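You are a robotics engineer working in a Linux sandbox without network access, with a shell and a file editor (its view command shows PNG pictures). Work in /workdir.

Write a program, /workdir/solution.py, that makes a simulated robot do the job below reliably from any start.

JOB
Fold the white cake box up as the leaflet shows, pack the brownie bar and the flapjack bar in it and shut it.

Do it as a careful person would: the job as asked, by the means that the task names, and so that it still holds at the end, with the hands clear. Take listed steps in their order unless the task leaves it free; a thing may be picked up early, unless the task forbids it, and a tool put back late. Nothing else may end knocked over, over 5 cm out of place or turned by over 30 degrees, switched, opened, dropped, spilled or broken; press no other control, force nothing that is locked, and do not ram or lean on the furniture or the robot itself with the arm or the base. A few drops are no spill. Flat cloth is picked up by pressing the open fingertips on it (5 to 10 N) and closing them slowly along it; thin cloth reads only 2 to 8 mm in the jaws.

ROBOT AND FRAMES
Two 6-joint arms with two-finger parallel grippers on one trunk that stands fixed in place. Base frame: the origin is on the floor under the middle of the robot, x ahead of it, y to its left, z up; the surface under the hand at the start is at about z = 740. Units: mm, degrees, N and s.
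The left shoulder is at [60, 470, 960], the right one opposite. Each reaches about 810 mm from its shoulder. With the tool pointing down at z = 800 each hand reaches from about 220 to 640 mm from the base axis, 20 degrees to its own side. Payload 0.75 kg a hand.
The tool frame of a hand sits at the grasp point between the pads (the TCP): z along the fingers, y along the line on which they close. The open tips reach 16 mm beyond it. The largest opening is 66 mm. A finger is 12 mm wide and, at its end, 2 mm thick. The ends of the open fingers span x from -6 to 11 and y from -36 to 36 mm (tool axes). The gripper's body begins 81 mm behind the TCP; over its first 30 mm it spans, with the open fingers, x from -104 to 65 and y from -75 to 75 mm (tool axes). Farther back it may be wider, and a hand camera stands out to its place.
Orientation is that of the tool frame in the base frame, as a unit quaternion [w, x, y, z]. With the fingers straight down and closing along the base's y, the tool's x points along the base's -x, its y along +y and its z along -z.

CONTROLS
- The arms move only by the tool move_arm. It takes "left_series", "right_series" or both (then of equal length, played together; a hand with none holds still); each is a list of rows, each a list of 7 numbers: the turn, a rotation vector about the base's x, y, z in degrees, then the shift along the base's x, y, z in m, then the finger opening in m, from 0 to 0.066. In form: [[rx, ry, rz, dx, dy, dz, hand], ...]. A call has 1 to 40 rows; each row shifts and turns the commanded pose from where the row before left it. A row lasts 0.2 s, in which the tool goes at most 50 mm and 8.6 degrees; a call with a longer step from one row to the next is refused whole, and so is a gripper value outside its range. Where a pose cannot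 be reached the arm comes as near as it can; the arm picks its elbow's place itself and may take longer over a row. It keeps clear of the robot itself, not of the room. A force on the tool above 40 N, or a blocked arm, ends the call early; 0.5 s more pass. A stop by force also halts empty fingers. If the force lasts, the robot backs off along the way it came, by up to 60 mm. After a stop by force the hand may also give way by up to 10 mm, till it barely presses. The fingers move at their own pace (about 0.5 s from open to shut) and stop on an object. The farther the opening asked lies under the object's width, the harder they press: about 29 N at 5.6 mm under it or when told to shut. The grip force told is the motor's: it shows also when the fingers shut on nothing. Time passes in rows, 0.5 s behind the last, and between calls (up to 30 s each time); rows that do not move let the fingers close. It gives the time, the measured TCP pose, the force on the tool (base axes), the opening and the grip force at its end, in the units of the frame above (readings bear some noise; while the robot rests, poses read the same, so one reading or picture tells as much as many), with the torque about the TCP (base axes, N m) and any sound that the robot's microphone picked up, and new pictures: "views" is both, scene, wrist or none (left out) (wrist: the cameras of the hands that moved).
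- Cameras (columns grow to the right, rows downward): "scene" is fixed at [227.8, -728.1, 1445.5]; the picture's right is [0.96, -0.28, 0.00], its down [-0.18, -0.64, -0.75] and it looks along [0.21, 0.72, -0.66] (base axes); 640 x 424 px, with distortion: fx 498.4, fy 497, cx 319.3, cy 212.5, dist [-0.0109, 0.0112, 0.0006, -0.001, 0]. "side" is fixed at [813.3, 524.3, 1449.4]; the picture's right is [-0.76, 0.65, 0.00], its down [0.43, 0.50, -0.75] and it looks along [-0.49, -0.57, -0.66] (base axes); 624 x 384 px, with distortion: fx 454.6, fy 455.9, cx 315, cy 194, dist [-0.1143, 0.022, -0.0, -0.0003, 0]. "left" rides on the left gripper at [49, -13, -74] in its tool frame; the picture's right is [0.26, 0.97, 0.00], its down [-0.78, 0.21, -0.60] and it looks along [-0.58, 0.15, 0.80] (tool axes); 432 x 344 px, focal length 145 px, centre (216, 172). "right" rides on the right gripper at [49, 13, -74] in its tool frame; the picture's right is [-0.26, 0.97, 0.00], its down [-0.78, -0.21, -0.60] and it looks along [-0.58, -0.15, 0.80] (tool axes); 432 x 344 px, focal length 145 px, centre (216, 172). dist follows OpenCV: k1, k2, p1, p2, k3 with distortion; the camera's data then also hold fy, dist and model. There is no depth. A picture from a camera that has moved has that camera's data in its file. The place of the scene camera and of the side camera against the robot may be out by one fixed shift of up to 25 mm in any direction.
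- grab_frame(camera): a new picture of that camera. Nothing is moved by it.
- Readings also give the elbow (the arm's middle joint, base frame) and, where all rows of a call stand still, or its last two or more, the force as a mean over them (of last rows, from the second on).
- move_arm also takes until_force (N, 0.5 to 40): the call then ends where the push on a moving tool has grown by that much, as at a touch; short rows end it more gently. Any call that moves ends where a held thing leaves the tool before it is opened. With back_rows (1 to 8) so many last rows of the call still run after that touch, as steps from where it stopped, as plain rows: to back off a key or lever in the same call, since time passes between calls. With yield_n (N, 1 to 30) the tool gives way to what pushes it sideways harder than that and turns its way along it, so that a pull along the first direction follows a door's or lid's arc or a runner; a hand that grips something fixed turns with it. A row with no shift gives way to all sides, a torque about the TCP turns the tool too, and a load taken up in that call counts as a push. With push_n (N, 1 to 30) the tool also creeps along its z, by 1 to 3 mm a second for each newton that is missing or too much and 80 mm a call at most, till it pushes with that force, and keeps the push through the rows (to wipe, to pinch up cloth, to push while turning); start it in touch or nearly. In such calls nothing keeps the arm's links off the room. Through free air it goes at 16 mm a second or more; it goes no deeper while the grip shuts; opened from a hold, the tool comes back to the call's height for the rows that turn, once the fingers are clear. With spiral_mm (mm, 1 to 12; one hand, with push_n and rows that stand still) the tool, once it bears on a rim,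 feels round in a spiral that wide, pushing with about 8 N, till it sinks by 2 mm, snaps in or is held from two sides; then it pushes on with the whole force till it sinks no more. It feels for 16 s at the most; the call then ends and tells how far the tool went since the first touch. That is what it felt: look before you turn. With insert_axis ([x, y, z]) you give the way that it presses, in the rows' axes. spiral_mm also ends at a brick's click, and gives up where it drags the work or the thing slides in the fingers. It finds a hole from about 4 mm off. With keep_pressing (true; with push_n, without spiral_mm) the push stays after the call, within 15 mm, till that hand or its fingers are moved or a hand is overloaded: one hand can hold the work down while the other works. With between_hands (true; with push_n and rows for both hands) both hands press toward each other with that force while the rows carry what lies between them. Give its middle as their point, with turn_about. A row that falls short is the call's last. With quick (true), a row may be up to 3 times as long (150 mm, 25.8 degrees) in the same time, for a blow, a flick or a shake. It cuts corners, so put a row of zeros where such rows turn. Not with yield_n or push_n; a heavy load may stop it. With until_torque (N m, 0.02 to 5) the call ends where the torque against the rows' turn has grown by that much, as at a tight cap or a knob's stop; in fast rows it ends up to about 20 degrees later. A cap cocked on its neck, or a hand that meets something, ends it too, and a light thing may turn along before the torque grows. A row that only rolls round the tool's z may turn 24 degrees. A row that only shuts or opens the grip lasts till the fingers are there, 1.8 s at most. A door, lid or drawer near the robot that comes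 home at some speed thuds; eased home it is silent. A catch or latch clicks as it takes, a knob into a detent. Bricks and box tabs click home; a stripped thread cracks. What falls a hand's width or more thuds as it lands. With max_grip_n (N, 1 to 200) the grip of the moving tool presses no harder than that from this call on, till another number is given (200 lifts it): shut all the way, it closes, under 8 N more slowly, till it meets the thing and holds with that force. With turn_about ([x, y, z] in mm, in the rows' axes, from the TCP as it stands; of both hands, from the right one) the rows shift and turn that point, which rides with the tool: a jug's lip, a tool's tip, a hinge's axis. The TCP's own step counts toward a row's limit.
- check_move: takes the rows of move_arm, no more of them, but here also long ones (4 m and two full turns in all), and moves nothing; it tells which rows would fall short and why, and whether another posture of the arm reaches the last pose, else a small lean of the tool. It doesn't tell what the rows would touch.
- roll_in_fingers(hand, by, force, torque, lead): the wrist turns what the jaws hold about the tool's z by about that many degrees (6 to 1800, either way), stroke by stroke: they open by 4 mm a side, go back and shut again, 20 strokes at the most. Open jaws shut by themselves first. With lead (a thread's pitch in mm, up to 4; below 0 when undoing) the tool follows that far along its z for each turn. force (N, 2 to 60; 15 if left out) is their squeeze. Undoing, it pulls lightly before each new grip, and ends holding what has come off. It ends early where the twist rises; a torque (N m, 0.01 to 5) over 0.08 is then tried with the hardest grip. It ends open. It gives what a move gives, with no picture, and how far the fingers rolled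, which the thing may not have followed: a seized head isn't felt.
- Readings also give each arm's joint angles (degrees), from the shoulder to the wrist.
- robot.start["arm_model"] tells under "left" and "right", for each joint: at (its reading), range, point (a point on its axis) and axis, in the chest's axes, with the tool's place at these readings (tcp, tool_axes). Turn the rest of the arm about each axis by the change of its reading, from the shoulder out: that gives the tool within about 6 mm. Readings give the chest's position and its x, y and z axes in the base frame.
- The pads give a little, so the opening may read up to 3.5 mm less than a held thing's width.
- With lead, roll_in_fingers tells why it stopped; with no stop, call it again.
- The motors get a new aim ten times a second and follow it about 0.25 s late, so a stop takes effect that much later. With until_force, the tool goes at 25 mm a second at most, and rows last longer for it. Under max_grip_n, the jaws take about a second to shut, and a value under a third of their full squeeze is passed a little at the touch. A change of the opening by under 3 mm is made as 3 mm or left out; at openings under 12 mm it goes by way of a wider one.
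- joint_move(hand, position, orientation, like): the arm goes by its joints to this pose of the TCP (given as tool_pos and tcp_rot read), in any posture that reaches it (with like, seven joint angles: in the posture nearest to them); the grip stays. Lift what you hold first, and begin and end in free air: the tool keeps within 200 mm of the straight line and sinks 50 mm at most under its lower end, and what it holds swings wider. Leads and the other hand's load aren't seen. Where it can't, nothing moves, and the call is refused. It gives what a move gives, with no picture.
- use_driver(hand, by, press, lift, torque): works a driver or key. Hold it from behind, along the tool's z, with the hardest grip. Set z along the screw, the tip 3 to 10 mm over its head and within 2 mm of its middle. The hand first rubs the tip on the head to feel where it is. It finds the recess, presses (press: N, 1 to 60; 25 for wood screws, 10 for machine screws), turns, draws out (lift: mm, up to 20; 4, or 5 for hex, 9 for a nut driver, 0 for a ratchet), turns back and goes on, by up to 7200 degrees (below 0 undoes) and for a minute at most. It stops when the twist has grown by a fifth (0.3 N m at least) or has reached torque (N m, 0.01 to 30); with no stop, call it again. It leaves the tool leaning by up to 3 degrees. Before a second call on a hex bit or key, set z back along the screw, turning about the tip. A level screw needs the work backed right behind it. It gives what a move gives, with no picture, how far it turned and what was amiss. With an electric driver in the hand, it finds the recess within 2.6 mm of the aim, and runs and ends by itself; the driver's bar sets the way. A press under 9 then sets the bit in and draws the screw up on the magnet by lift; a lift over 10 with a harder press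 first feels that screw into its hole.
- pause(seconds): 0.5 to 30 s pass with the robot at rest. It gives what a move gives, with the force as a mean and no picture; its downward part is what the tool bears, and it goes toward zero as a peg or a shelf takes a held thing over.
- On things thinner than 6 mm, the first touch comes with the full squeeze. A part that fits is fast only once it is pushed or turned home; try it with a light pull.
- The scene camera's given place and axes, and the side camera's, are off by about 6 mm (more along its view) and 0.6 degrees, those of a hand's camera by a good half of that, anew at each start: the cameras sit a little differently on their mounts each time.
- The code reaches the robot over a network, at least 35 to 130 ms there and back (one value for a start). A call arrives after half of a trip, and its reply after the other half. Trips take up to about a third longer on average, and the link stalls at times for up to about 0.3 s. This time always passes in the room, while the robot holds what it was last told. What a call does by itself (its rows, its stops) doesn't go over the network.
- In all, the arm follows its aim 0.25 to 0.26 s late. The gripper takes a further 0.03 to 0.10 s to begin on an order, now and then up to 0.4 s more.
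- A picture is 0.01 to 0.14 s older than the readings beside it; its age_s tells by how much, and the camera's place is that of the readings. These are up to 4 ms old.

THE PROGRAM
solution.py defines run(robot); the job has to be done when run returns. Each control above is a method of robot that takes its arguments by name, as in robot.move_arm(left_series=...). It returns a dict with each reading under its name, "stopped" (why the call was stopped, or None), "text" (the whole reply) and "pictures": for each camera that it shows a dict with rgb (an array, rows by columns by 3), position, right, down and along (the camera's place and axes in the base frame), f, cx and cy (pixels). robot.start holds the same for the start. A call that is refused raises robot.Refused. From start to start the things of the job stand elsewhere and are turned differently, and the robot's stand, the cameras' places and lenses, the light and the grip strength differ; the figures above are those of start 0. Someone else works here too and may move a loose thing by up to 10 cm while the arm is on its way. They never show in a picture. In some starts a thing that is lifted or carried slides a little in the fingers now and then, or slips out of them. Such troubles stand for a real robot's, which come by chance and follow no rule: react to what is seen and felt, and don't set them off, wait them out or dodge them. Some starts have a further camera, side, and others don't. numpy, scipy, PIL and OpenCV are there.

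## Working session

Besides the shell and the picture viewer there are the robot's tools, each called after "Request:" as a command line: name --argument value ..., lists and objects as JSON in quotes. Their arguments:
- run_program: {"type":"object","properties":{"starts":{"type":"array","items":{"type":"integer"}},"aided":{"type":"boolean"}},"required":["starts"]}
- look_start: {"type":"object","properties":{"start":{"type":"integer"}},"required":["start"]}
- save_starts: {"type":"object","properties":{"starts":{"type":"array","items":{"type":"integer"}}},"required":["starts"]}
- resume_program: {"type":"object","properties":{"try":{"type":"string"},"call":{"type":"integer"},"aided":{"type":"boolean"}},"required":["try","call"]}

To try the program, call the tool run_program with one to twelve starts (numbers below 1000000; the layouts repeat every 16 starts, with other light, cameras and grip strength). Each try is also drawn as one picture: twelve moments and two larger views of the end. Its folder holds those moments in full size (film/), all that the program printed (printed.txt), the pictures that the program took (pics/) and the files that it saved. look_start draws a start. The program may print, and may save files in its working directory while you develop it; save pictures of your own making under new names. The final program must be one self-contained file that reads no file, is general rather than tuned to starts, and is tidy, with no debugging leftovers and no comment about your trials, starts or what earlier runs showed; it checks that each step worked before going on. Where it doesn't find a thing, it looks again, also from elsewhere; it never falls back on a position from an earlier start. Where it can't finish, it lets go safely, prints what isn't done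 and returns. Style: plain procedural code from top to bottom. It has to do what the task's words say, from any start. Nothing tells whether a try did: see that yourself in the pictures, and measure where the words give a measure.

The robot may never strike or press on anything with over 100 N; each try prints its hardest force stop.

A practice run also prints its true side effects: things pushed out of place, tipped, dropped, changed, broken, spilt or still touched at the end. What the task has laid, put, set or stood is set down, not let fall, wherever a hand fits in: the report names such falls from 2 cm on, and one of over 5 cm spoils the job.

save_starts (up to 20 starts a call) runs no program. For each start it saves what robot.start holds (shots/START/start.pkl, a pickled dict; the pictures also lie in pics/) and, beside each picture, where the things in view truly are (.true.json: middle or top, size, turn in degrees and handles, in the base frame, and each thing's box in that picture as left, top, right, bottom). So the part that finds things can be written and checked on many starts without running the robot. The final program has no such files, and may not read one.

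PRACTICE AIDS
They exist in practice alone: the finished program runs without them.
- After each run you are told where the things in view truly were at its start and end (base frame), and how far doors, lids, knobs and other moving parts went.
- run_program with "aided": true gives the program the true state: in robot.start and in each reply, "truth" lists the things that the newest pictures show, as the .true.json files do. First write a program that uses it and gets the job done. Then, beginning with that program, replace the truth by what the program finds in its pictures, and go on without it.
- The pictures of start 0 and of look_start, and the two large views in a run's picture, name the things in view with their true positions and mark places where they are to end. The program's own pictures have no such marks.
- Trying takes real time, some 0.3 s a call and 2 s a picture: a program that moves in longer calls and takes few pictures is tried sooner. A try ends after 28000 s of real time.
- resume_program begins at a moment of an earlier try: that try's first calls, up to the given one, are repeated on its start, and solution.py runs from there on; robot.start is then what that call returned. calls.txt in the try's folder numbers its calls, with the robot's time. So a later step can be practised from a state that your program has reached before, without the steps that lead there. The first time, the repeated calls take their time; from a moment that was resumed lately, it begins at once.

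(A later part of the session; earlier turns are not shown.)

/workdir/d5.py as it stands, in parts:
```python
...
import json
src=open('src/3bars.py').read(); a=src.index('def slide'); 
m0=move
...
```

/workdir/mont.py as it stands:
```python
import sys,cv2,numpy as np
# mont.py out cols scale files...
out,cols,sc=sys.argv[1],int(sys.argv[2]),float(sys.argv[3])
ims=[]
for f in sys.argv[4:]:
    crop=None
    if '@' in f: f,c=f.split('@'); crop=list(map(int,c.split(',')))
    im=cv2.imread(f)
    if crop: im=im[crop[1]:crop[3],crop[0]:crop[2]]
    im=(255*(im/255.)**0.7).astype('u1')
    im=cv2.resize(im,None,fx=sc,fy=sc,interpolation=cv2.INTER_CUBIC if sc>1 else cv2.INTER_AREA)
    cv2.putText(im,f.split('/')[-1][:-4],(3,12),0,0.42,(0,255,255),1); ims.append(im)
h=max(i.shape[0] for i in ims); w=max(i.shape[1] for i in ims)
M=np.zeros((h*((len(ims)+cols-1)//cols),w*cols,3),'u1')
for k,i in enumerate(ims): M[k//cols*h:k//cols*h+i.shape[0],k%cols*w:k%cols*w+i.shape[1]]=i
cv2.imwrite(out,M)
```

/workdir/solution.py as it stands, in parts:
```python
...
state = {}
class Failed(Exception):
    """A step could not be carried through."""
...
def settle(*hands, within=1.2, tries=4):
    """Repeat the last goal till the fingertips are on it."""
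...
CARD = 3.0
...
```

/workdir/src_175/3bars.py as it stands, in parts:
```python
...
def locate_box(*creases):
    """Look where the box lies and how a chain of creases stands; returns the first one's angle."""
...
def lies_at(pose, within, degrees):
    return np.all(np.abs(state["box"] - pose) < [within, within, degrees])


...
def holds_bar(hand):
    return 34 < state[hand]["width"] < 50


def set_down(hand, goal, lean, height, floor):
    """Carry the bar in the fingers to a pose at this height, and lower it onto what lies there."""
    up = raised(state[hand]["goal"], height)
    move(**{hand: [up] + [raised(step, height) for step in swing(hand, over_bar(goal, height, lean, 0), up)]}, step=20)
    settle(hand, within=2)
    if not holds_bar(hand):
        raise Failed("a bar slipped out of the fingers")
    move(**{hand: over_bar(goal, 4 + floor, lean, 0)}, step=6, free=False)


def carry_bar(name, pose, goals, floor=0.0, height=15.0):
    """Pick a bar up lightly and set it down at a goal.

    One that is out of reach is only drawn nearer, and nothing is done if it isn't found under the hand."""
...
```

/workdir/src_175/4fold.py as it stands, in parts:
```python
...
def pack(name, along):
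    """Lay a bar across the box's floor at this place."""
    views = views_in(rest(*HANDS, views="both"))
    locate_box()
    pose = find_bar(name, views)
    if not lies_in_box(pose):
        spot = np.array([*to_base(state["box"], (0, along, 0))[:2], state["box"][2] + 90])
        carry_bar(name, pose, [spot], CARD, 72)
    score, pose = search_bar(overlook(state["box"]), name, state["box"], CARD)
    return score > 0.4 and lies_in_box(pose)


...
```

Request:
resume_program --try "175_start1041" --call 516 --aided true

```text
start 1041: the program ran to its end; ended at 1017 s after 3 calls; force stops 0; side effects: cb brownie is still touched; picture: runs/176_start1041/film.png
truly, at the start (base frame, mm): white cake box middle [371.0, -75.0, 741.0], turned -154.0 degrees; brownie bar middle [486.0, 333.0, 749.0], turned 47.0 degrees; white cake box inside top [372.0, -77.0, 743.0], turned -154.0 degrees; flapjack bar middle [413.0, 185.0, 749.0], turned 79.0 degrees; white cake box right side middle [274.0, -122.0, 741.0], turned to -0.0 degrees (shut 90.0, open 0.0); white cake box back wall middle [420.0, -177.0, 741.0], turned to -0.0 degrees (shut 90.0, open 0.0); white cake box front wall middle [322.0, 27.0, 741.0], turned to -0.0 degrees (shut 90.0, open 0.0); white cake box right back ear middle [323.0, -224.0, 741.0], turned to 0.0 degrees (shut 90.0, open 0.0); white cake box left front ear middle [419.0, 73.0, 741.0], turned to -0.0 degrees (shut 90.0, open 0.0); white cake box right front ear middle [225.0, -21.0, 741.0], turned to -0.0 degrees (shut 90.0, open 0.0); white cake box left side middle [468.0, -28.0, 741.0], turned to -0.0 degrees (shut 90.0, open 0.0); white cake box wall top middle [309.0, 53.0, 741.0], turned to -0.0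 degrees (shut 90.0, open 0.0); white cake box inner wall middle [296.0, 80.0, 741.0], turned to -0.0 degrees (shut 90.0, open 0.0); white cake box left back ear middle [517.0, -130.0, 741.0], turned to 0.0 degrees (shut 90.0, open 0.0); white cake box lid middle [467.0, -275.0, 741.0], turned to 0.0 degrees (shut 90.0, open 0.0); white cake box right lid wing middle [381.0, -320.0, 741.0], turned to 0.0 degrees (shut 90.0, open 0.0)
truly, at the end (base frame, mm): white cake box middle [363.0, 18.0, 741.0], turned 179.0 degrees; brownie bar middle [400.0, 127.0, 806.0], turned 90.0 degrees; white cake box inside top [363.0, 17.0, 743.0], turned 179.0 degrees; flapjack bar middle [366.0, 314.0, 749.0], turned 90.0 degrees; white cake box wall top middle [364.0, 102.0, 795.0], turned to 89.7 degrees (shut 90.0, open 0.0); white cake box left front ear middle [417.0, 101.0, 768.0], turned to 89.6 degrees (shut 90.0, open 0.0); white cake box front wall middle [364.0, 105.0, 768.0], turned to 89.5 degrees (shut 90.0, open 0.0); white cake box inner wall middle [364.0, 98.0, 768.0], turned to 89.6 degrees (shut 90.0, open 0.0); white cake box right front ear middle [312.0, 103.0, 768.0], turned to 89.6 degrees (shut 90.0, open 0.0); white cake box left side middle [445.0, 17.0, 768.0], turned to 89.7 degrees (shut 90.0, open 0.0); white cake box lid flap middle [360.0, -207.0, 916.0], turned to 70.3 degrees (shut 90.0, open 0.0); white cake box right side middle [281.0, 20.0, 768.0], turned to 89.7 degrees (shut 90.0, open 0.0); white cake box left back ear middle [414.0, -64.0, 768.0], turned to 92.7 degrees (shut 90.0, open 0.0); white cake box lid middle [360.0, -164.0, 836.0], turned to 8.2 degrees (shut 90.0, open 0.0); white cake box right back ear middle [309.0, -62.0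, 768.0], turned to 94.4 degrees (shut 90.0, open 0.0); white cake box right lid wing middle [286.0, -149.0, 852.0], turned to 96.5 degrees (shut 90.0, open 0.0)
truly, parts that move: white cake box right side turns from 90 (shut) to 0 (open) degrees: -0 at the start, -0 to 152.7 on the way, 89.7 at the end; white cake box back wall turns from 90 (shut) to 0 (open) degrees: -0 at the start, -2.9 to 90.6 on the way, 41.6 at the end; white cake box front wall turns from 90 (shut) to 0 (open) degrees: -0 at the start, -0.1 to 90.6 on the way, 89.5 at the end; white cake box right back ear turns from 90 (shut) to 0 (open) degrees: 0 at the start, -50.9 to 160.3 on the way, 94.4 at the end; white cake box left front ear turns from 90 (shut) to 0 (open) degrees: -0 at the start, -53.4 to 148.7 on the way, 89.6 at the end; white cake box right front ear turns from 90 (shut) to 0 (open) degrees: -0 at the start, -51 to 150.9 on the way, 89.6 at the end; white cake box left side turns from 90 (shut) to 0 (open) degrees: -0 at the start, -0 to 153.4 on the way, 89.7 at the end; white cake box wall top turns from 90 (shut) to 0 (open) degrees: -0 at the start, -0 to 94.8 on the way, 89.7 at the end
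{'left_tool_pos': [402.3, 130.9, 831.6], 'left_tcp_rot': [-0.026, -0.043, 0.999, -0.014], 'left_wrist_force': [12.3, -11.6, -4.6], 'left_mean force': [14.03, -12.3, -4.94], 'left_ft_torque': [-0.02, 0.09, 0.03], 'left_width': 39.7, 'left_grip_force': 6.0}
scene [('white cake box', [363.0, 18.0, 741.0], 179.0, 0), ('brownie bar', [400.0, 127.0, 806.0], 90.0, 2), ('flapjack bar', [366.0, 314.0, 749.0], 90.0, 0)]
left [('white cake box', [363.0, 18.0, 741.0], 179.0, 0), ('brownie bar', [400.0, 127.0, 806.0], 90.0, 2), ('flapjack bar', [366.0, 314.0, 749.0], 90.0, 0)]
```

```bash
cd /workdir; cp final_175.py solution.py; ls runs/176_start1041/pics
```

```text
573_scene.json
573_scene.png
574_left.json
574_left.png
```

```bash
cd /workdir; cmp solution.py final_175.py && echo same; python3 mont.py v/a.png 2 1.3 runs/176_start1041/pics/573_scene.png runs/176_start1041/pics/574_left.png; ls runs/175_start1041/pics | grep -c png; awk 'NR>=505 && NR<=526' runs/175_start1041/calls.txt; head -c 600 runs/176_start1041/calls.txt; tail -5 runs/176_start1041/calls.txt
```

```text
same
284
505 997.3 s grab_frame
506 997.3 s grab_frame
507 1000.1 s move_arm
508 1001.3 s move_arm
509 1004.1 s move_arm
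510 1005.1 s move_arm
511 1006.1 s move_arm
512 1007.5 s move_arm
513 1010.0 s move_arm
514 1014.2 s move_arm
515 1015.1 s move_arm
516 1016.1 s move_arm
517 1018.9 s move_arm
518 1020.3 s move_arm
519 1021.4 s move_arm
520 1023.8 s move_arm
521 1027.4 s move_arm
522 1028.7 s move_arm
523 1029.7 s move_arm
524 1032.0 s move_arm
525 1033.6 s move_arm
526 1033.7 s grab_frame
1 4.0 s move_arm
2 6.2 s move_arm
3 13.4 s move_arm
4 20.4 s move_arm
5 24.1 s move_arm
6 31.3 s move_arm
7 34.5 s move_arm
8 36.7 s move_arm
9 44.1 s move_arm
10 51.1 s move_arm
11 54.6 s move_arm
12 61.0 s move_arm
13 63.8 s move_arm
14 67.1 s move_arm
15 69.8 s move_arm
16 71.2 s move_arm
17 73.6 s move_arm
18 74.6 s move_arm
19 75.6 s move_arm
20 77.0 s move_arm
21 79.3 s move_arm
22 82.3 s move_arm
23 83.4 s move_arm
24 84.6 s move_arm
25 86.8 s move_arm
26 89.9 s move_arm
27 92.6 s move_arm
28 95.2 s move_arm
29 95.2 s grab_frame
30 95.3 s grab_frame
31 95.4 s grab_frame
32 99.6 s move_a515 1015.1 s move_arm
516 1016.1 s move_arm
517 1017.1 s pause
518 1017.2 s grab_frame
519 1017.2 s grab_frame
```

View /workdir/v/a.png

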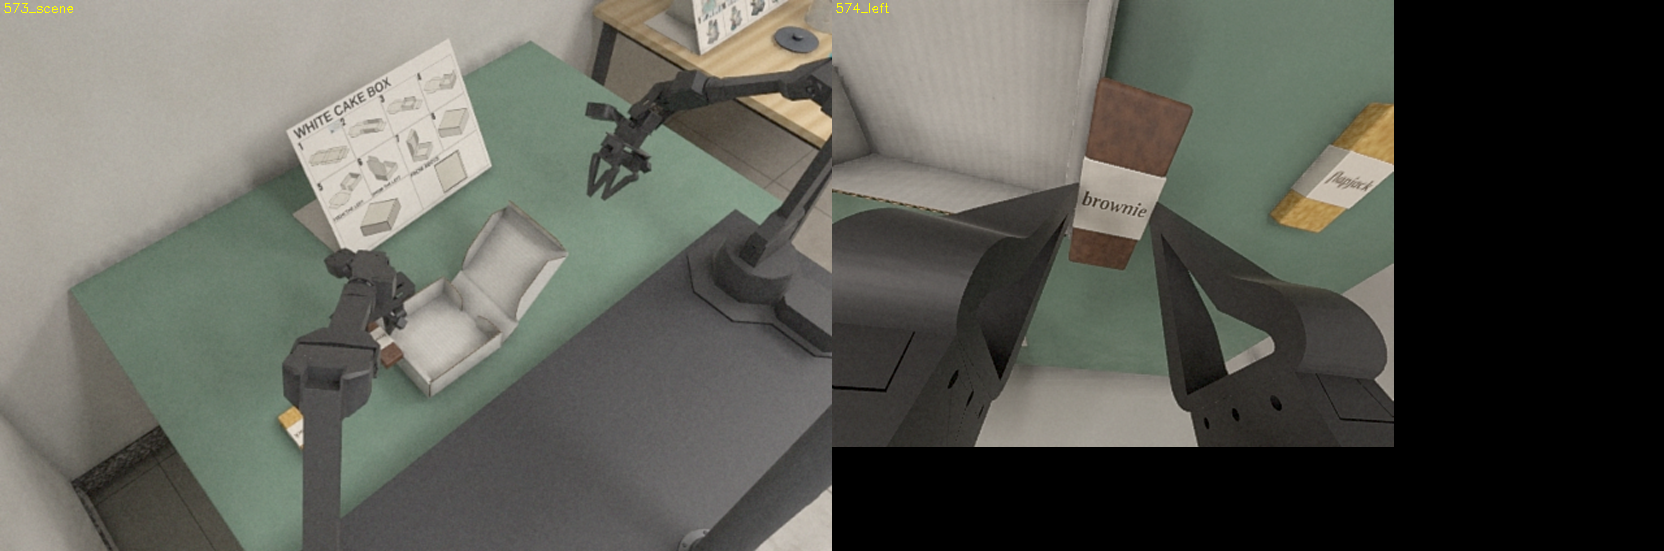

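```bash
cd /workdir; python3 - <<'E'
def rep(p,a,b):
    s=open(p).read(); assert s.count(a)==1,(a,s.count(a)); open(p,'w').write(s.replace(a,b))
rep('src/3bars.py','''    settle(hand, within=2)
    if not holds_bar(hand):
        raise Failed("a bar slipped out of the fingers")
''','''    settle(hand, within=2)
    if floor:
        before = state["box"].copy()
        locate_box()
        if not lies_at(before, 10 + state["attempt"], 6):
            raise Failed("the box was moved while a bar was on its way")
    if not holds_bar(hand):
        raise Failed("a bar slipped out of the fingers")
''')
rep('src/3bars.py','''"""Carry the bar in the fingers to a pose at this height, and lower it onto what lies there."""''',
 '''"""Carry the bar in the fingers to a pose at this height, and lower it onto the table or the box's floor."""''')
rep('src/4fold.py','''    """Lay a bar across the box's floor at this place."""''',
 '''    """Lay a bar across the box's floor at this place; it clears the rim even if it slides down to the fingertips."""''')
rep('src/4fold.py','carry_bar(name, pose, [spot], CARD, 72)','carry_bar(name, pose, [spot], CARD, 80)')
E
./b2.sh; diff final_175.py solution.py; awk 'length>125' solution.py | wc -l; grep -c "HARNESS\|pickle\|open(" solution.py; cp solution.py final_177.py
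```

```text
891c891
<     """Carry the bar in the fingers to a pose at this height, and lower it onto what lies there."""
---
>     """Carry the bar in the fingers to a pose at this height, and lower it onto the table or the box's floor."""
894a895,899
>     if floor:
>         before = state["box"].copy()
>         locate_box()
>         if not lies_at(before, 10 + state["attempt"], 6):
>             raise Failed("the box was moved while a bar was on its way")
1465c1470
<     """Lay a bar across the box's floor at this place."""
---
>     """Lay a bar across the box's floor at this place; it clears the rim even if it slides down to the fingertips."""
1471c1476
<         carry_bar(name, pose, [spot], CARD, 72)
---
>         carry_bar(name, pose, [spot], CARD, 80)
0
0
```

Request:
run_program --starts '[1048,1049,1050,1051,1052,1053,1054,1055,1056,1057,1058,1059]'

```text
start 1048: the program ran to its end; ended at 1188 s after 582 calls; force stops 0; side effects: none; picture: runs/177_start1048/film.png
truly, at the start (base frame, mm): white cake box middle [388.0, -192.0, 741.0], turned -165.0 degrees; brownie bar middle [341.0, 130.0, 749.0], turned 17.0 degrees; white cake box inside top [388.0, -194.0, 743.0], turned -165.0 degrees; flapjack bar middle [462.0, 174.0, 749.0], turned 159.0 degrees; white cake box inner wall middle [344.0, -25.0, 741.0], turned to -0.0 degrees (shut 90.0, open 0.0); white cake box wall top middle [352.0, -53.0, 741.0], turned to -0.0 degrees (shut 90.0, open 0.0); white cake box left front ear middle [464.0, -56.0, 741.0], turned to -0.0 degrees (shut 90.0, open 0.0); white cake box front wall middle [359.0, -82.0, 741.0], turned to -0.0 degrees (shut 90.0, open 0.0); white cake box right side middle [283.0, -219.0, 741.0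], turned to -0.0 degrees (shut 90.0, open 0.0); white cake box right front ear middle [255.0, -110.0, 741.0], turned to -0.0 degrees (shut 90.0, open 0.0); white cake box right back ear middle [312.0, -328.0, 741.0], turned to 0.0 degrees (shut 90.0, open 0.0); white cake box back wall middle [416.0, -302.0, 741.0], turned to -0.0 degrees (shut 90.0, open 0.0); white cake box left side middle [493.0, -165.0, 741.0], turned to -0.0 degrees (shut 90.0, open 0.0); white cake box left back ear middle [521.0, -274.0, 741.0], turned to 0.0 degrees (shut 90.0, open 0.0); white cake box right lid wing middle [350.0, -434.0, 741.0], turned to 0.0 degrees (shut 90.0, open 0.0); white cake box lid middle [444.0, -406.0, 741.0], turned to 0.0 degrees (shut 90.0, open 0.0)
truly, at the end (base frame, mm): white cake box middle [403.0, 106.0, 741.0], turned -179.0 degrees; brownie bar middle [402.0, 128.0, 752.0], turned 91.0 degrees; white cake box inside top [403.0, 104.0, 743.0], turned -179.0 degrees; flapjack bar middle [403.0, 65.0, 752.0], turned 90.0 degrees; white cake box wall top middle [403.0, 189.0, 794.0], turned to 91.7 degrees (shut 90.0, open 0.0); white cake box right front ear middle [350.0, 189.0, 768.0], turned to 89.6 degrees (shut 90.0, open 0.0); white cake box front wall middle [403.0, 193.0, 768.0], turned to 89.5 degrees (shut 90.0, open 0.0); white cake box inner wall middle [403.0, 186.0, 768.0], turned to 88.6 degrees (shut 90.0, open 0.0); white cake box lid flap middle [403.0, 182.0, 772.0], turned to 86.4 degrees (shut 90.0, open 0.0); white cake box left front ear middle [454.0, 190.0, 767.0], turned to 89.6 degrees (shut 90.0, open 0.0); white cake box lid middle [403.0, 99.0, 794.0], turned to 92.3 degrees (shut 90.0, open 0.0); white cake box right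 lid wing middle [328.0, 101.0, 774.0], turned to 93.2 degrees (shut 90.0, open 0.0); white cake box right side middle [322.0, 105.0, 768.0], turned to 89.7 degrees (shut 90.0, open 0.0); white cake box left lid wing middle [480.0, 103.0, 774.0], turned to 92.2 degrees (shut 90.0, open 0.0); white cake box left side middle [484.0, 107.0, 768.0], turned to 91.2 degrees (shut 90.0, open 0.0); white cake box right back ear middle [352.0, 22.0, 768.0], turned to 90.6 degrees (shut 90.0, open 0.0)
truly, parts that move: white cake box inner wall turns from 90 (shut) to 0 (open) degrees: -0 at the start, -0 to 115.6 on the way, 88.6 at the end; white cake box wall top turns from 90 (shut) to 0 (open) degrees: -0 at the start, -0 to 95 on the way, 91.7 at the end; white cake box left front ear turns from 90 (shut) to 0 (open) degrees: -0 at the start, -72.3 to 150.3 on the way, 89.6 at the end; white cake box front wall turns from 90 (shut) to 0 (open) degrees: -0 at the start, -0.1 to 90.5 on the way, 89.5 at the end; white cake box right side turns from 90 (shut) to 0 (open) degrees: -0 at the start, -0 to 152.9 on the way, 89.7 at the end; white cake box right front ear turns from 90 (shut) to 0 (open) degrees: -0 at the start, -52.1 to 148.7 on the way, 89.6 at the end; white cake box right back ear turns from 90 (shut) to 0 (open) degrees: 0 at the start, -52 to 156.7 on the way, 90.6 at the end; white cake box back wall turns from 90 (shut) to 0 (open) degrees: -0 at the start, -1.1 to 90.6 on the way, 87.7 at the end
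The box is folded, packed and shut.

start 1049: the program ran to its end; ended at 1211 s after 594 calls; force stops 0; side effects: none; picture: runs/177_start1049/film.png
truly, at the start (base frame, mm): white cake box middle [292.0, -20.0, 741.0], turned -151.0 degrees; brownie bar middle [293.0, 217.0, 749.0], turned 57.0 degrees; white cake box inside top [293.0, -22.0, 743.0], turned -151.0 degrees; flapjack bar middle [421.0, 198.0, 749.0], turned 5.0 degrees; white cake box back wall middle [347.0, -119.0, 741.0], turned to -0.0 degrees (shut 90.0, open 0.0); white cake box left back ear middle [441.0, -65.0, 741.0], turned to 0.0 degrees (shut 90.0, open 0.0); white cake box right back ear middle [253.0, -171.0, 741.0], turned to 0.0 degrees (shut 90.0, open 0.0); white cake box lid middle [401.0, -213.0, 741.0], turned to 0.0 degrees (shut 90.0, open 0.0); white cake box left side middle [386.0, 33.0, 741.0], turned to -0.0 degrees (shut 90.0, open 0.0); white cake box right side middle [198.0, -73.0, 741.0], turned to -0.0 degrees (shut 90.0, open 0.0); white cake box left lid wing middle [487.0, -168.0, 741.0], turned to 0.0 degrees (shut 90.0, open 0.0); white cake box left front ear middle [330.0, 131.0, 741.0], turned to -0.0 degrees (shut 90.0, open 0.0); white cake box right lid wing middle [317.0, -264.0, 741.0], turned to 0.0 degrees (shut 90.0, open 0.0); white cake box front wall middle [236.0, 79.0, 741.0], turned to -0.0 degrees (shut 90.0, open 0.0); white cake box lid flap middle [451.0, -303.0, 741.0], turned to 0.0 degrees (shut 90.0, open 0.0); white cake box right front ear middle [142.0, 25.0, 741.0], turned to -0.0 degrees (shut 90.0, open 0.0)
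truly, at the end (base frame, mm): white cake box middle [407.0, 103.0, 741.0], turned -179.0 degrees; brownie bar middle [406.0, 124.0, 752.0], turned 91.0 degrees; white cake box inside top [407.0, 101.0, 743.0], turned -179.0 degrees; flapjack bar middle [409.0, 62.0, 752.0], turned -89.0 degrees; white cake box wall top middle [405.0, 186.0, 794.0], turned to 92.3 degrees (shut 90.0, open 0.0); white cake box right front ear middle [353.0, 185.0, 768.0], turned to 89.6 degrees (shut 90.0, open 0.0); white cake box front wall middle [405.0, 190.0, 768.0], turned to 89.5 degrees (shut 90.0, open 0.0); white cake box inner wall middle [405.0, 183.0, 768.0], turned to 88.1 degrees (shut 90.0, open 0.0); white cake box lid flap middle [405.0, 179.0, 770.0], turned to 85.4 degrees (shut 90.0, open 0.0); white cake box left front ear middle [457.0, 187.0, 768.0], turned to 89.6 degrees (shut 90.0, open 0.0); white cake box lid middle [407.0, 96.0, 793.0], turned to 93.1 degrees (shut 90.0, open 0.0); white cake box right side middle [325.0, 101.0, 768.0], turned to 89.9 degrees (shut 90.0, open 0.0); white cake box right lid wing middle [331.0, 97.0, 773.0], turned to 93.8 degrees (shut 90.0, open 0.0); white cake box left lid wing middle [484.0, 100.0, 773.0], turned to 90.0 degrees (shut 90.0, open 0.0); white cake box left side middle [488.0, 104.0, 768.0], turned to 90.8 degrees (shut 90.0, open 0.0); leaflet middle [675.0, -229.0, 873.0], turned -99.0 degrees
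truly, parts that move: white cake box back wall turns from 90 (shut) to 0 (open) degrees: -0 at the start, -1.7 to 90.6 on the way, 87.8 at the end; white cake box left back ear turns from 90 (shut) to 0 (open) degrees: 0 at the start, -71.8 to 157.1 on the way, 90.9 at the end; white cake box right back ear turns from 90 (shut) to 0 (open) degrees: 0 at the start, -69.1 to 157.8 on the way, 90.7 at the end; white cake box lid turns from 90 (shut) to 0 (open) degrees: 0 at the start, -0.6 to 93.1 on the way, 93.1 at the end; white cake box left side turns from 90 (shut) to 0 (open) degrees: -0 at the start, -0 to 158.9 on the way, 90.8 at the end; white cake box right side turns from 90 (shut) to 0 (open) degrees: -0 at the start, -0 to 158 on the way, 89.9 at the end; white cake box left lid wing turns from 90 (shut) to 0 (open) degrees: 0 at the start, 0 to 150.9 on the way, 90 at the end; white cake box left front ear turns from 90 (shut) to 0 (open) degrees: -0 at the start, -71.8 to 151.4 on the way, 89.6 at the end
The box is folded, packed and shut.

start 1050: the program ran to its end; ended at 1185 s after 600 calls; force stops 0; side effects: none; picture: runs/177_start1050/film.png
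truly, at the start (base frame, mm): white cake box middle [425.0, -81.0, 741.0], turned 176.0 degrees; brownie bar middle [322.0, 174.0, 749.0], turned -9.0 degrees; white cake box inside top [425.0, -83.0, 743.0], turned 176.0 degrees; flapjack bar middle [457.0, 212.0, 749.0], turned -56.0 degrees; white cake box right side middle [317.0, -73.0, 741.0], turned to -0.0 degrees (shut 90.0, open 0.0); white cake box right back ear middle [309.0, -185.0, 741.0], turned to 0.0 degrees (shut 90.0, open 0.0); white cake box back wall middle [417.0, -194.0, 741.0], turned to -0.0 degrees (shut 90.0, open 0.0); white cake box right front ear middle [326.0, 39.0, 741.0], turned to -0.0 degrees (shut 90.0, open 0.0); white cake box front wall middle [434.0, 32.0, 741.0], turned to -0.0 degrees (shut 90.0, open 0.0); white cake box right lid wing middle [311.0, -298.0, 741.0], turned to 0.0 degrees (shut 90.0, open 0.0); white cake box wall top middle [436.0, 62.0, 741.0], turned to -0.0 degrees (shut 90.0, open 0.0); white cake box left side middle [533.0, -89.0, 741.0], turned to -0.0 degrees (shut 90.0, open 0.0); white cake box lid middle [408.0, -302.0, 741.0], turned to 0.0 degrees (shut 90.0, open 0.0); white cake box left back ear middle [524.0, -202.0, 741.0], turned to 0.0 degrees (shut 90.0, open 0.0); white cake box inner wall middle [439.0, 91.0, 741.0], turned to -0.0 degrees (shut 90.0, open 0.0); white cake box left front ear middle [542.0, 23.0, 741.0], turned to -0.0 degrees (shut 90.0, open 0.0)
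truly, at the end (base frame, mm): white cake box middle [386.0, 109.0, 741.0], turned 179.0 degrees; brownie bar middle [389.0, 131.0, 752.0], turned 90.0 degrees; white cake box inside top [386.0, 107.0, 743.0], turned 179.0 degrees; flapjack bar middle [383.0, 67.0, 752.0], turned -91.0 degrees; white cake box wall top middle [387.0, 192.0, 794.0], turned to 93.9 degrees (shut 90.0, open 0.0); white cake box right front ear middle [335.0, 193.0, 768.0], turned to 89.6 degrees (shut 90.0, open 0.0); white cake box front wall middle [387.0, 196.0, 768.0], turned to 89.5 degrees (shut 90.0, open 0.0); white cake box inner wall middle [387.0, 189.0, 768.0], turned to 86.6 degrees (shut 90.0, open 0.0); white cake box lid flap middle [387.0, 184.0, 771.0], turned to 85.8 degrees (shut 90.0, open 0.0); white cake box left front ear middle [439.0, 191.0, 767.0], turned to 89.6 degrees (shut 90.0, open 0.0); white cake box lid middle [386.0, 102.0, 794.0], turned to 92.7 degrees (shut 90.0, open 0.0); white cake box right lid wing middle [311.0, 106.0, 773.0], turned to 96.7 degrees (shut 90.0, open 0.0); white cake box right side middle [305.0, 110.0, 768.0], turned to 90.3 degrees (shut 90.0, open 0.0); white cake box left lid wing middle [460.0, 104.0, 773.0], turned to 97.8 degrees (shut 90.0, open 0.0); white cake box left side middle [467.0, 108.0, 768.0], turned to 91.2 degrees (shut 90.0, open 0.0); white cake box right back ear middle [333.0, 26.0, 768.0], turned to 89.5 degrees (shut 90.0, open 0.0)
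truly, parts that move: white cake box right side turns from 90 (shut) to 0 (open) degrees: -0 at the start, -0 to 152.5 on the way, 90.3 at the end; white cake box right back ear turns from 90 (shut) to 0 (open) degrees: 0 at the start, -50.7 to 157.3 on the way, 89.5 at the end; white cake box back wall turns from 90 (shut) to 0 (open) degrees: -0 at the start, -1.7 to 90.6 on the way, 87.7 at the end; white cake box right front ear turns from 90 (shut) to 0 (open) degrees: -0 at the start, -50.8 to 148.8 on the way, 89.6 at the end; white cake box front wall turns from 90 (shut) to 0 (open) degrees: -0 at the start, -0.1 to 90.5 on the way, 89.5 at the end; white cake box right lid wing turns from 90 (shut) to 0 (open) degrees: 0 at the start, 0 to 163.4 on the way, 96.7 at the end; white cake box wall top turns from 90 (shut) to 0 (open) degrees: -0 at the start, -0 to 95.2 on the way, 93.9 at the end; white cake box left side turns from 90 (shut) to 0 (open) degrees: -0 at the start, -0 to 159.5 on the way, 91.2 at the end
Cut short in pack: stopped in row 6 (left hand): the held thing left the tool; the commanded pose is now the measured one
The box is folded, packed and shut.

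start 1051: the program ran to its end; ended at 1136 s after 566 calls; force stops 0; side effects: none; picture: runs/177_start1051/film.png
truly, at the start (base frame, mm): white cake box middle [358.0, -59.0, 741.0], turned 158.0 degrees; brownie bar middle [312.0, 265.0, 749.0], turned 131.0 degrees; white cake box inside top [358.0, -61.0, 743.0], turned 158.0 degrees; flapjack bar middle [596.0, 224.0, 749.0], turned 161.0 degrees; white cake box right side middle [258.0, -18.0, 741.0], turned to -0.0 degrees (shut 90.0, open 0.0); white cake box right back ear middle [216.0, -122.0, 741.0], turned to 0.0 degrees (shut 90.0, open 0.0); white cake box back wall middle [315.0, -164.0, 741.0], turned to -0.0 degrees (shut 90.0, open 0.0); white cake box inner wall middle [424.0, 100.0, 741.0], turned to -0.0 degrees (shut 90.0, open 0.0); white cake box right front ear middle [301.0, 86.0, 741.0], turned to -0.0 degrees (shut 90.0, open 0.0); white cake box wall top middle [413.0, 73.0, 741.0], turned to -0.0 degrees (shut 90.0, open 0.0); white cake box front wall middle [402.0, 45.0, 741.0], turned to -0.0 degrees (shut 90.0, open 0.0); white cake box left side middle [459.0, -101.0, 741.0], turned to -0.0 degrees (shut 90.0, open 0.0); white cake box right lid wing middle [183.0, -230.0, 741.0], turned to 0.0 degrees (shut 90.0, open 0.0); white cake box left back ear middle [416.0, -205.0, 741.0], turned to 0.0 degrees (shut 90.0, open 0.0); white cake box lid middle [274.0, -264.0, 741.0], turned to -0.0 degrees (shut 90.0, open 0.0); white cake box left front ear middle [501.0, 3.0, 741.0], turned to -0.0 degrees (shut 90.0, open 0.0)
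truly, at the end (base frame, mm): white cake box middle [398.0, 109.0, 741.0], turned -179.0 degrees; brownie bar middle [399.0, 128.0, 752.0], turned 90.0 degrees; white cake box inside top [398.0, 108.0, 743.0], turned -179.0 degrees; flapjack bar middle [400.0, 67.0, 752.0], turned 90.0 degrees; white cake box wall top middle [397.0, 193.0, 794.0], turned to 92.6 degrees (shut 90.0, open 0.0); white cake box right front ear middle [345.0, 192.0, 768.0], turned to 89.6 degrees (shut 90.0, open 0.0); white cake box front wall middle [397.0, 196.0, 768.0], turned to 89.5 degrees (shut 90.0, open 0.0); white cake box lid flap middle [397.0, 185.0, 774.0], turned to 88.1 degrees (shut 90.0, open 0.0); white cake box inner wall middle [397.0, 189.0, 768.0], turned to 86.6 degrees (shut 90.0, open 0.0); white cake box left front ear middle [448.0, 193.0, 767.0], turned to 89.6 degrees (shut 90.0, open 0.0); white cake box lid middle [398.0, 102.0, 795.0], turned to 91.6 degrees (shut 90.0, open 0.0); white cake box right lid wing middle [322.0, 105.0, 775.0], turned to 94.8 degrees (shut 90.0, open 0.0); white cake box right side middle [316.0, 109.0, 768.0], turned to 89.8 degrees (shut 90.0, open 0.0); white cake box left lid wing middle [472.0, 107.0, 775.0], turned to 96.6 degrees (shut 90.0, open 0.0); white cake box left side middle [478.0, 110.0, 768.0], turned to 91.4 degrees (shut 90.0, open 0.0); white cake box right back ear middle [346.0, 26.0, 768.0], turned to 91.4 degrees (shut 90.0, open 0.0)
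truly, parts that move: white cake box right side turns from 90 (shut) to 0 (open) degrees: -0 at the start, -0 to 153 on the way, 89.8 at the end; white cake box right back ear turns from 90 (shut) to 0 (open) degrees: 0 at the start, -52.4 to 157.8 on the way, 91.4 at the end; white cake box back wall turns from 90 (shut) to 0 (open) degrees: -0 at the start, -1 to 90.6 on the way, 87.7 at the end; white cake box inner wall turns from 90 (shut) to 0 (open) degrees: -0 at the start, -0 to 107.8 on the way, 86.6 at the end; white cake box right front ear turns from 90 (shut) to 0 (open) degrees: -0 at the start, -52.4 to 150.2 on the way, 89.6 at the end; white cake box wall top turns from 90 (shut) to 0 (open) degrees: -0 at the start, -0.1 to 94.9 on the way, 92.6 at the end; white cake box front wall turns from 90 (shut) to 0 (open) degrees: -0 at the start, -0.1 to 90.5 on the way, 89.5 at the end; white cake box left side turns from 90 (shut) to 0 (open) degrees: -0 at the start, -0 to 156.1 on the way, 91.4 at the end
The box is folded, packed and shut.

start 1052: the program ran to its end; ended at 1218 s after 606 calls; force stops 0; side effects: none; picture: runs/177_start1052/film.png
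truly, at the start (base frame, mm): white cake box middle [343.0, -166.0, 741.0], turned 160.0 degrees; brownie bar middle [322.0, 100.0, 749.0], turned -9.0 degrees; white cake box inside top [342.0, -167.0, 743.0], turned 160.0 degrees; flapjack bar middle [525.0, 177.0, 749.0], turned 114.0 degrees; white cake box inner wall middle [402.0, -3.0, 741.0], turned to -0.0 degrees (shut 90.0, open 0.0); white cake box left side middle [445.0, -203.0, 741.0], turned to -0.0 degrees (shut 90.0, open 0.0); white cake box left back ear middle [406.0, -308.0, 741.0], turned to 0.0 degrees (shut 90.0, open 0.0); white cake box wall top middle [392.0, -31.0, 741.0], turned to -0.0 degrees (shut 90.0, open 0.0); white cake box right front ear middle [280.0, -23.0, 741.0], turned to -0.0 degrees (shut 90.0, open 0.0); white cake box back wall middle [304.0, -272.0, 741.0], turned to -0.0 degrees (shut 90.0, open 0.0); white cake box front wall middle [382.0, -59.0, 741.0], turned to -0.0 degrees (shut 90.0, open 0.0); white cake box left front ear middle [483.0, -97.0, 741.0], turned to -0.0 degrees (shut 90.0, open 0.0); white cake box left lid wing middle [358.0, -410.0, 741.0], turned to 0.0 degrees (shut 90.0, open 0.0); white cake box lid middle [267.0, -374.0, 741.0], turned to 0.0 degrees (shut 90.0, open 0.0); white cake box right side middle [241.0, -129.0, 741.0], turned to -0.0 degrees (shut 90.0, open 0.0); white cake box right back ear middle [203.0, -234.0, 741.0], turned to 0.0 degrees (shut 90.0, open 0.0)
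truly, at the end (base frame, mm): white cake box middle [395.0, 109.0, 741.0], turned 180.0 degrees; brownie bar middle [391.0, 134.0, 752.0], turned 91.0 degrees; white cake box inside top [395.0, 108.0, 743.0], turned 180.0 degrees; flapjack bar middle [396.0, 69.0, 752.0], turned 90.0 degrees; white cake box wall top middle [395.0, 193.0, 794.0], turned to 94.5 degrees (shut 90.0, open 0.0); white cake box right front ear middle [343.0, 193.0, 768.0], turned to 89.6 degrees (shut 90.0, open 0.0); white cake box front wall middle [395.0, 196.0, 768.0], turned to 89.5 degrees (shut 90.0, open 0.0); white cake box inner wall middle [395.0, 189.0, 768.0], turned to 85.5 degrees (shut 90.0, open 0.0); white cake box lid flap middle [395.0, 185.0, 772.0], turned to 86.4 degrees (shut 90.0, open 0.0); white cake box left front ear middle [448.0, 193.0, 768.0], turned to 89.6 degrees (shut 90.0, open 0.0); white cake box lid middle [395.0, 102.0, 794.0], turned to 92.5 degrees (shut 90.0, open 0.0); white cake box right side middle [314.0, 110.0, 768.0], turned to 89.9 degrees (shut 90.0, open 0.0); white cake box left lid wing middle [470.0, 105.0, 774.0], turned to 96.2 degrees (shut 90.0, open 0.0); white cake box left side middle [477.0, 109.0, 768.0], turned to 89.9 degrees (shut 90.0, open 0.0); white cake box back wall middle [395.0, 22.0, 768.0], turned to 87.7 degrees (shut 90.0, open 0.0); white cake box left back ear middle [447.0, 26.0, 768.0], turned to 89.5 degrees (shut 90.0, open 0.0)
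truly, parts that move: white cake box inner wall turns from 90 (shut) to 0 (open) degrees: -0 at the start, -0 to 111.1 on the way, 85.5 at the end; white cake box left side turns from 90 (shut) to 0 (open) degrees: -0 at the start, -0 to 157.8 on the way, 89.9 at the end; white cake box left back ear turns from 90 (shut) to 0 (open) degrees: 0 at the start, -67.9 to 155.7 on the way, 89.5 at the end; white cake box wall top turns from 90 (shut) to 0 (open) degrees: -0 at the start, -0 to 97.8 on the way, 94.5 at the end; white cake box right front ear turns from 90 (shut) to 0 (open) degrees: -0 at the start, -65.4 to 152.2 on the way, 89.6 at the end; white cake box back wall turns from 90 (shut) to 0 (open) degrees: -0 at the start, -1.2 to 90.5 on the way, 87.7 at the end; white cake box front wall turns from 90 (shut) to 0 (open) degrees: -0 at the start, -0.1 to 90.5 on the way, 89.5 at the end; white cake box left front ear turns from 90 (shut) to 0 (open) degrees: -0 at the start, -68 to 147.1 on the way, 89.6 at the end
The box is folded, packed and shut.

start 1053: the program ran to its end; ended at 1161 s after 575 calls; force stops 0; side effects: none; picture: runs/177_start1053/film.png
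truly, at the start (base frame, mm): white cake box middle [364.0, -102.0, 742.0], turned 156.0 degrees; brownie bar middle [355.0, 180.0, 749.0], turned 138.0 degrees; white cake box inside top [363.0, -104.0, 743.0], turned 156.0 degrees; flapjack bar middle [493.0, 163.0, 749.0], turned 89.0 degrees; white cake box right side middle [264.0, -59.0, 742.0], turned to 0.0 degrees (shut 90.0, open 0.0); white cake box back wall middle [318.0, -206.0, 742.0], turned to -0.0 degrees (shut 90.0, open 0.0); white cake box front wall middle [409.0, 2.0, 742.0], turned to -0.0 degrees (shut 90.0, open 0.0); white cake box left side middle [463.0, -146.0, 742.0], turned to -0.0 degrees (shut 90.0, open 0.0); white cake box right back ear middle [220.0, -162.0, 742.0], turned to 0.0 degrees (shut 90.0, open 0.0); white cake box right front ear middle [310.0, 44.0, 742.0], turned to -0.0 degrees (shut 90.0, open 0.0); white cake box wall top middle [421.0, 29.0, 742.0], turned to 0.0 degrees (shut 90.0, open 0.0); white cake box left back ear middle [418.0, -249.0, 742.0], turned to 0.0 degrees (shut 90.0, open 0.0); white cake box left front ear middle [508.0, -42.0, 742.0], turned to 0.0 degrees (shut 90.0, open 0.0); white cake box inner wall middle [433.0, 56.0, 742.0], turned to 0.0 degrees (shut 90.0, open 0.0); white cake box lid middle [275.0, -305.0, 741.0], turned to 0.0 degrees (shut 90.0, open 0.0); white cake box right lid wing middle [184.0, -269.0, 742.0], turned to 0.0 degrees (shut 90.0, open 0.0)
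truly, at the end (base frame, mm): white cake box middle [393.0, 107.0, 741.0], turned 180.0 degrees; brownie bar middle [395.0, 127.0, 752.0], turned 91.0 degrees; white cake box inside top [393.0, 105.0, 743.0], turned 180.0 degrees; flapjack bar middle [391.0, 65.0, 752.0], turned 91.0 degrees; white cake box wall top middle [393.0, 190.0, 794.0], turned to 91.5 degrees (shut 90.0, open 0.0); white cake box right front ear middle [341.0, 190.0, 768.0], turned to 89.6 degrees (shut 90.0, open 0.0); white cake box front wall middle [393.0, 193.0, 768.0], turned to 89.5 degrees (shut 90.0, open 0.0); white cake box lid flap middle [393.0, 182.0, 773.0], turned to 87.9 degrees (shut 90.0, open 0.0); white cake box inner wall middle [393.0, 186.0, 768.0], turned to 87.7 degrees (shut 90.0, open 0.0); white cake box left front ear middle [445.0, 190.0, 767.0], turned to 89.6 degrees (shut 90.0, open 0.0); white cake box lid middle [393.0, 100.0, 795.0], turned to 91.8 degrees (shut 90.0, open 0.0); white cake box right lid wing middle [318.0, 104.0, 774.0], turned to 95.6 degrees (shut 90.0, open 0.0); white cake box right side middle [311.0, 107.0, 768.0], turned to 89.9 degrees (shut 90.0, open 0.0); white cake box left lid wing middle [468.0, 103.0, 774.0], turned to 95.4 degrees (shut 90.0, open 0.0); white cake box left side middle [474.0, 106.0, 768.0], turned to 91.3 degrees (shut 90.0, open 0.0); white cake box right back ear middle [340.0, 25.0, 768.0], turned to 92.1 degrees (shut 90.0, open 0.0)
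truly, parts that move: white cake box right side turns from 90 (shut) to 0 (open) degrees: 0 at the start, 0 to 157.1 on the way, 89.9 at the end; white cake box back wall turns from 90 (shut) to 0 (open) degrees: -0 at the start, -1.8 to 90.6 on the way, 87.8 at the end; white cake box front wall turns from 90 (shut) to 0 (open) degrees: -0 at the start, -0.1 to 90.5 on the way, 89.5 at the end; white cake box left side turns from 90 (shut) to 0 (open) degrees: -0 at the start, -0 to 159 on the way, 91.3 at the end; white cake box right back ear turns from 90 (shut) to 0 (open) degrees: 0 at the start, -65.9 to 156.4 on the way, 92.1 at the end; white cake box right front ear turns from 90 (shut) to 0 (open) degrees: -0 at the start, -66 to 147.9 on the way, 89.6 at the end; white cake box wall top turns from 90 (shut) to 0 (open) degrees: 0 at the start, 0 to 97.2 on the way, 91.5 at the end; white cake box left back ear turns from 90 (shut) to 0 (open) degrees: 0 at the start, -71.9 to 160 on the way, 93 at the end
The box is folded, packed and shut.

start 1054: the program ran to its end; ended at 1229 s after 598 calls; force stops 0; side effects: none; picture: runs/177_start1054/film.png
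truly, at the start (base frame, mm): white cake box middle [395.0, -107.0, 741.0], turned 160.0 degrees; brownie bar middle [366.0, 159.0, 749.0], turned 84.0 degrees; white cake box inside top [395.0, -108.0, 743.0], turned 160.0 degrees; flapjack bar middle [521.0, 205.0, 749.0], turned -58.0 degrees; white cake box right side middle [294.0, -69.0, 741.0], turned to -0.0 degrees (shut 90.0, open 0.0); white cake box back wall middle [356.0, -213.0, 741.0], turned to -0.0 degrees (shut 90.0, open 0.0); white cake box right back ear middle [255.0, -175.0, 741.0], turned to 0.0 degrees (shut 90.0, open 0.0); white cake box left side middle [497.0, -144.0, 741.0], turned to -0.0 degrees (shut 90.0, open 0.0); white cake box front wall middle [435.0, 0.0, 741.0], turned to -0.0 degrees (shut 90.0, open 0.0); white cake box right front ear middle [333.0, 36.0, 741.0], turned to -0.0 degrees (shut 90.0, open 0.0); white cake box left back ear middle [458.0, -250.0, 741.0], turned to 0.0 degrees (shut 90.0, open 0.0); white cake box lid middle [319.0, -314.0, 741.0], turned to 0.0 degrees (shut 90.0, open 0.0); white cake box right lid wing middle [226.0, -283.0, 741.0], turned to 0.0 degrees (shut 90.0, open 0.0); white cake box wall top middle [445.0, 28.0, 741.0], turned to -0.0 degrees (shut 90.0, open 0.0); white cake box inner wall middle [455.0, 55.0, 741.0], turned to -0.0 degrees (shut 90.0, open 0.0); white cake box left front ear middle [536.0, -39.0, 741.0], turned to -0.0 degrees (shut 90.0, open 0.0)
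truly, at the end (base frame, mm): white cake box middle [390.0, 111.0, 741.0], turned -178.0 degrees; brownie bar middle [389.0, 134.0, 752.0], turned 92.0 degrees; white cake box inside top [390.0, 109.0, 743.0], turned -178.0 degrees; flapjack bar middle [390.0, 69.0, 752.0], turned -89.0 degrees; white cake box wall top middle [388.0, 194.0, 794.0], turned to 91.0 degrees (shut 90.0, open 0.0); white cake box right front ear middle [335.0, 193.0, 768.0], turned to 89.6 degrees (shut 90.0, open 0.0); white cake box front wall middle [388.0, 198.0, 768.0], turned to 89.5 degrees (shut 90.0, open 0.0); white cake box inner wall middle [388.0, 190.0, 768.0], turned to 88.3 degrees (shut 90.0, open 0.0); white cake box lid flap middle [388.0, 186.0, 773.0], turned to 87.7 degrees (shut 90.0, open 0.0); white cake box left front ear middle [439.0, 196.0, 767.0], turned to 89.6 degrees (shut 90.0, open 0.0); white cake box lid middle [390.0, 104.0, 795.0], turned to 92.0 degrees (shut 90.0, open 0.0); white cake box right lid wing middle [315.0, 105.0, 774.0], turned to 96.6 degrees (shut 90.0, open 0.0); white cake box right side middle [308.0, 109.0, 768.0], turned to 89.7 degrees (shut 90.0, open 0.0); white cake box left lid wing middle [464.0, 109.0, 774.0], turned to 99.3 degrees (shut 90.0, open 0.0); white cake box left side middle [471.0, 113.0, 768.0], turned to 91.1 degrees (shut 90.0, open 0.0); white cake box right back ear middle [340.0, 27.0, 768.0], turned to 92.4 degrees (shut 90.0, open 0.0)
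truly, parts that move: white cake box right side turns from 90 (shut) to 0 (open) degrees: -0 at the start, -0 to 153.6 on the way, 89.7 at the end; white cake box back wall turns from 90 (shut) to 0 (open) degrees: -0 at the start, -1.6 to 90.6 on the way, 87.9 at the end; white cake box right back ear turns from 90 (shut) to 0 (open) degrees: 0 at the start, -54.7 to 158.1 on the way, 92.4 at the end; white cake box left side turns from 90 (shut) to 0 (open) degrees: -0 at the start, -0 to 157 on the way, 91.1 at the end; white cake box front wall turns from 90 (shut) to 0 (open) degrees: -0 at the start, -0.1 to 90.5 on the way, 89.5 at the end; white cake box right front ear turns from 90 (shut) to 0 (open) degrees: -0 at the start, -54.7 to 148.4 on the way, 89.6 at the end; white cake box left back ear turns from 90 (shut) to 0 (open) degrees: 0 at the start, -65.4 to 159.8 on the way, 93.4 at the end; white cake box lid turns from 90 (shut) to 0 (open) degrees: 0 at the start, -0.6 to 92 on the way, 92 at the end
The box is folded, packed and shut.

start 1055: the program ran to its end; ended at 1165 s after 580 calls; force stops 0; side effects: none; picture: runs/177_start1055/film.png
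truly, at the start (base frame, mm): white cake box middle [448.0, -91.0, 741.0], turned -178.0 degrees; brownie bar middle [321.0, 173.0, 749.0], turned -9.0 degrees; white cake box inside top [448.0, -93.0, 743.0], turned -178.0 degrees; flapjack bar middle [585.0, 151.0, 749.0], turned -30.0 degrees; white cake box right side middle [340.0, -95.0, 741.0], turned to -0.0 degrees (shut 90.0, open 0.0); white cake box right back ear middle [344.0, -208.0, 741.0], turned to 0.0 degrees (shut 90.0, open 0.0); white cake box right front ear middle [336.0, 17.0, 741.0], turned to -0.0 degrees (shut 90.0, open 0.0); white cake box back wall middle [452.0, -205.0, 741.0], turned to -0.0 degrees (shut 90.0, open 0.0); white cake box front wall middle [444.0, 22.0, 741.0], turned to -0.0 degrees (shut 90.0, open 0.0); white cake box wall top middle [443.0, 52.0, 741.0], turned to -0.0 degrees (shut 90.0, open 0.0); white cake box inner wall middle [442.0, 81.0, 741.0], turned to -0.0 degrees (shut 90.0, open 0.0); white cake box right lid wing middle [359.0, -319.0, 741.0], turned to 0.0 degrees (shut 90.0, open 0.0); white cake box left side middle [556.0, -88.0, 741.0], turned to -0.0 degrees (shut 90.0, open 0.0); white cake box lid middle [456.0, -313.0, 741.0], turned to 0.0 degrees (shut 90.0, open 0.0); white cake box left back ear middle [560.0, -200.0, 741.0], turned to 0.0 degrees (shut 90.0, open 0.0); white cake box left front ear middle [552.0, 25.0, 741.0], turned to -0.0 degrees (shut 90.0, open 0.0)
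truly, at the end (base frame, mm): white cake box middle [393.0, 107.0, 741.0], turned 179.0 degrees; brownie bar middle [393.0, 128.0, 752.0], turned 89.0 degrees; white cake box inside top [393.0, 105.0, 743.0], turned 179.0 degrees; flapjack bar middle [391.0, 67.0, 752.0], turned 88.0 degrees; white cake box wall top middle [395.0, 190.0, 794.0], turned to 91.5 degrees (shut 90.0, open 0.0); white cake box right front ear middle [342.0, 191.0, 768.0], turned to 89.6 degrees (shut 90.0, open 0.0); white cake box front wall middle [395.0, 194.0, 768.0], turned to 89.5 degrees (shut 90.0, open 0.0); white cake box inner wall middle [394.0, 186.0, 768.0], turned to 87.7 degrees (shut 90.0, open 0.0); white cake box lid flap middle [394.0, 182.0, 773.0], turned to 87.6 degrees (shut 90.0, open 0.0); white cake box left front ear middle [446.0, 189.0, 768.0], turned to 89.6 degrees (shut 90.0, open 0.0); white cake box lid middle [393.0, 100.0, 794.0], turned to 92.1 degrees (shut 90.0, open 0.0); white cake box right lid wing middle [318.0, 105.0, 774.0], turned to 95.9 degrees (shut 90.0, open 0.0); white cake box right side middle [311.0, 109.0, 768.0], turned to 90.0 degrees (shut 90.0, open 0.0); white cake box left lid wing middle [467.0, 102.0, 774.0], turned to 96.3 degrees (shut 90.0, open 0.0); white cake box left side middle [474.0, 105.0, 768.0], turned to 90.8 degrees (shut 90.0, open 0.0); white cake box right back ear middle [339.0, 26.0, 768.0], turned to 92.1 degrees (shut 90.0, open 0.0)
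truly, parts that move: white cake box right side turns from 90 (shut) to 0 (open) degrees: -0 at the start, -0 to 155.1 on the way, 90 at the end; white cake box right back ear turns from 90 (shut) to 0 (open) degrees: 0 at the start, -59.3 to 156.8 on the way, 92.1 at the end; white cake box right front ear turns from 90 (shut) to 0 (open) degrees: -0 at the start, -59.4 to 149.1 on the way, 89.6 at the end; white cake box back wall turns from 90 (shut) to 0 (open) degrees: -0 at the start, -1.3 to 90.6 on the way, 87.8 at the end; white cake box front wall turns from 90 (shut) to 0 (open) degrees: -0 at the start, -0.1 to 90.5 on the way, 89.5 at the end; white cake box wall top turns from 90 (shut) to 0 (open) degrees: -0 at the start, -0 to 97.4 on the way, 91.5 at the end; white cake box inner wall turns from 90 (shut) to 0 (open) degrees: -0 at the start, -0 to 109.2 on the way, 87.7 at the end; white cake box right lid wing turns from 90 (shut) to 0 (open) degrees: 0 at the start, 0 to 161.2 on the way, 95.9 at the end
The box is folded, packed and shut.

start 1056: the program ran to its end; ended at 1137 s after 577 calls; force stops 0; side effects: none; picture: runs/177_start1056/film.png
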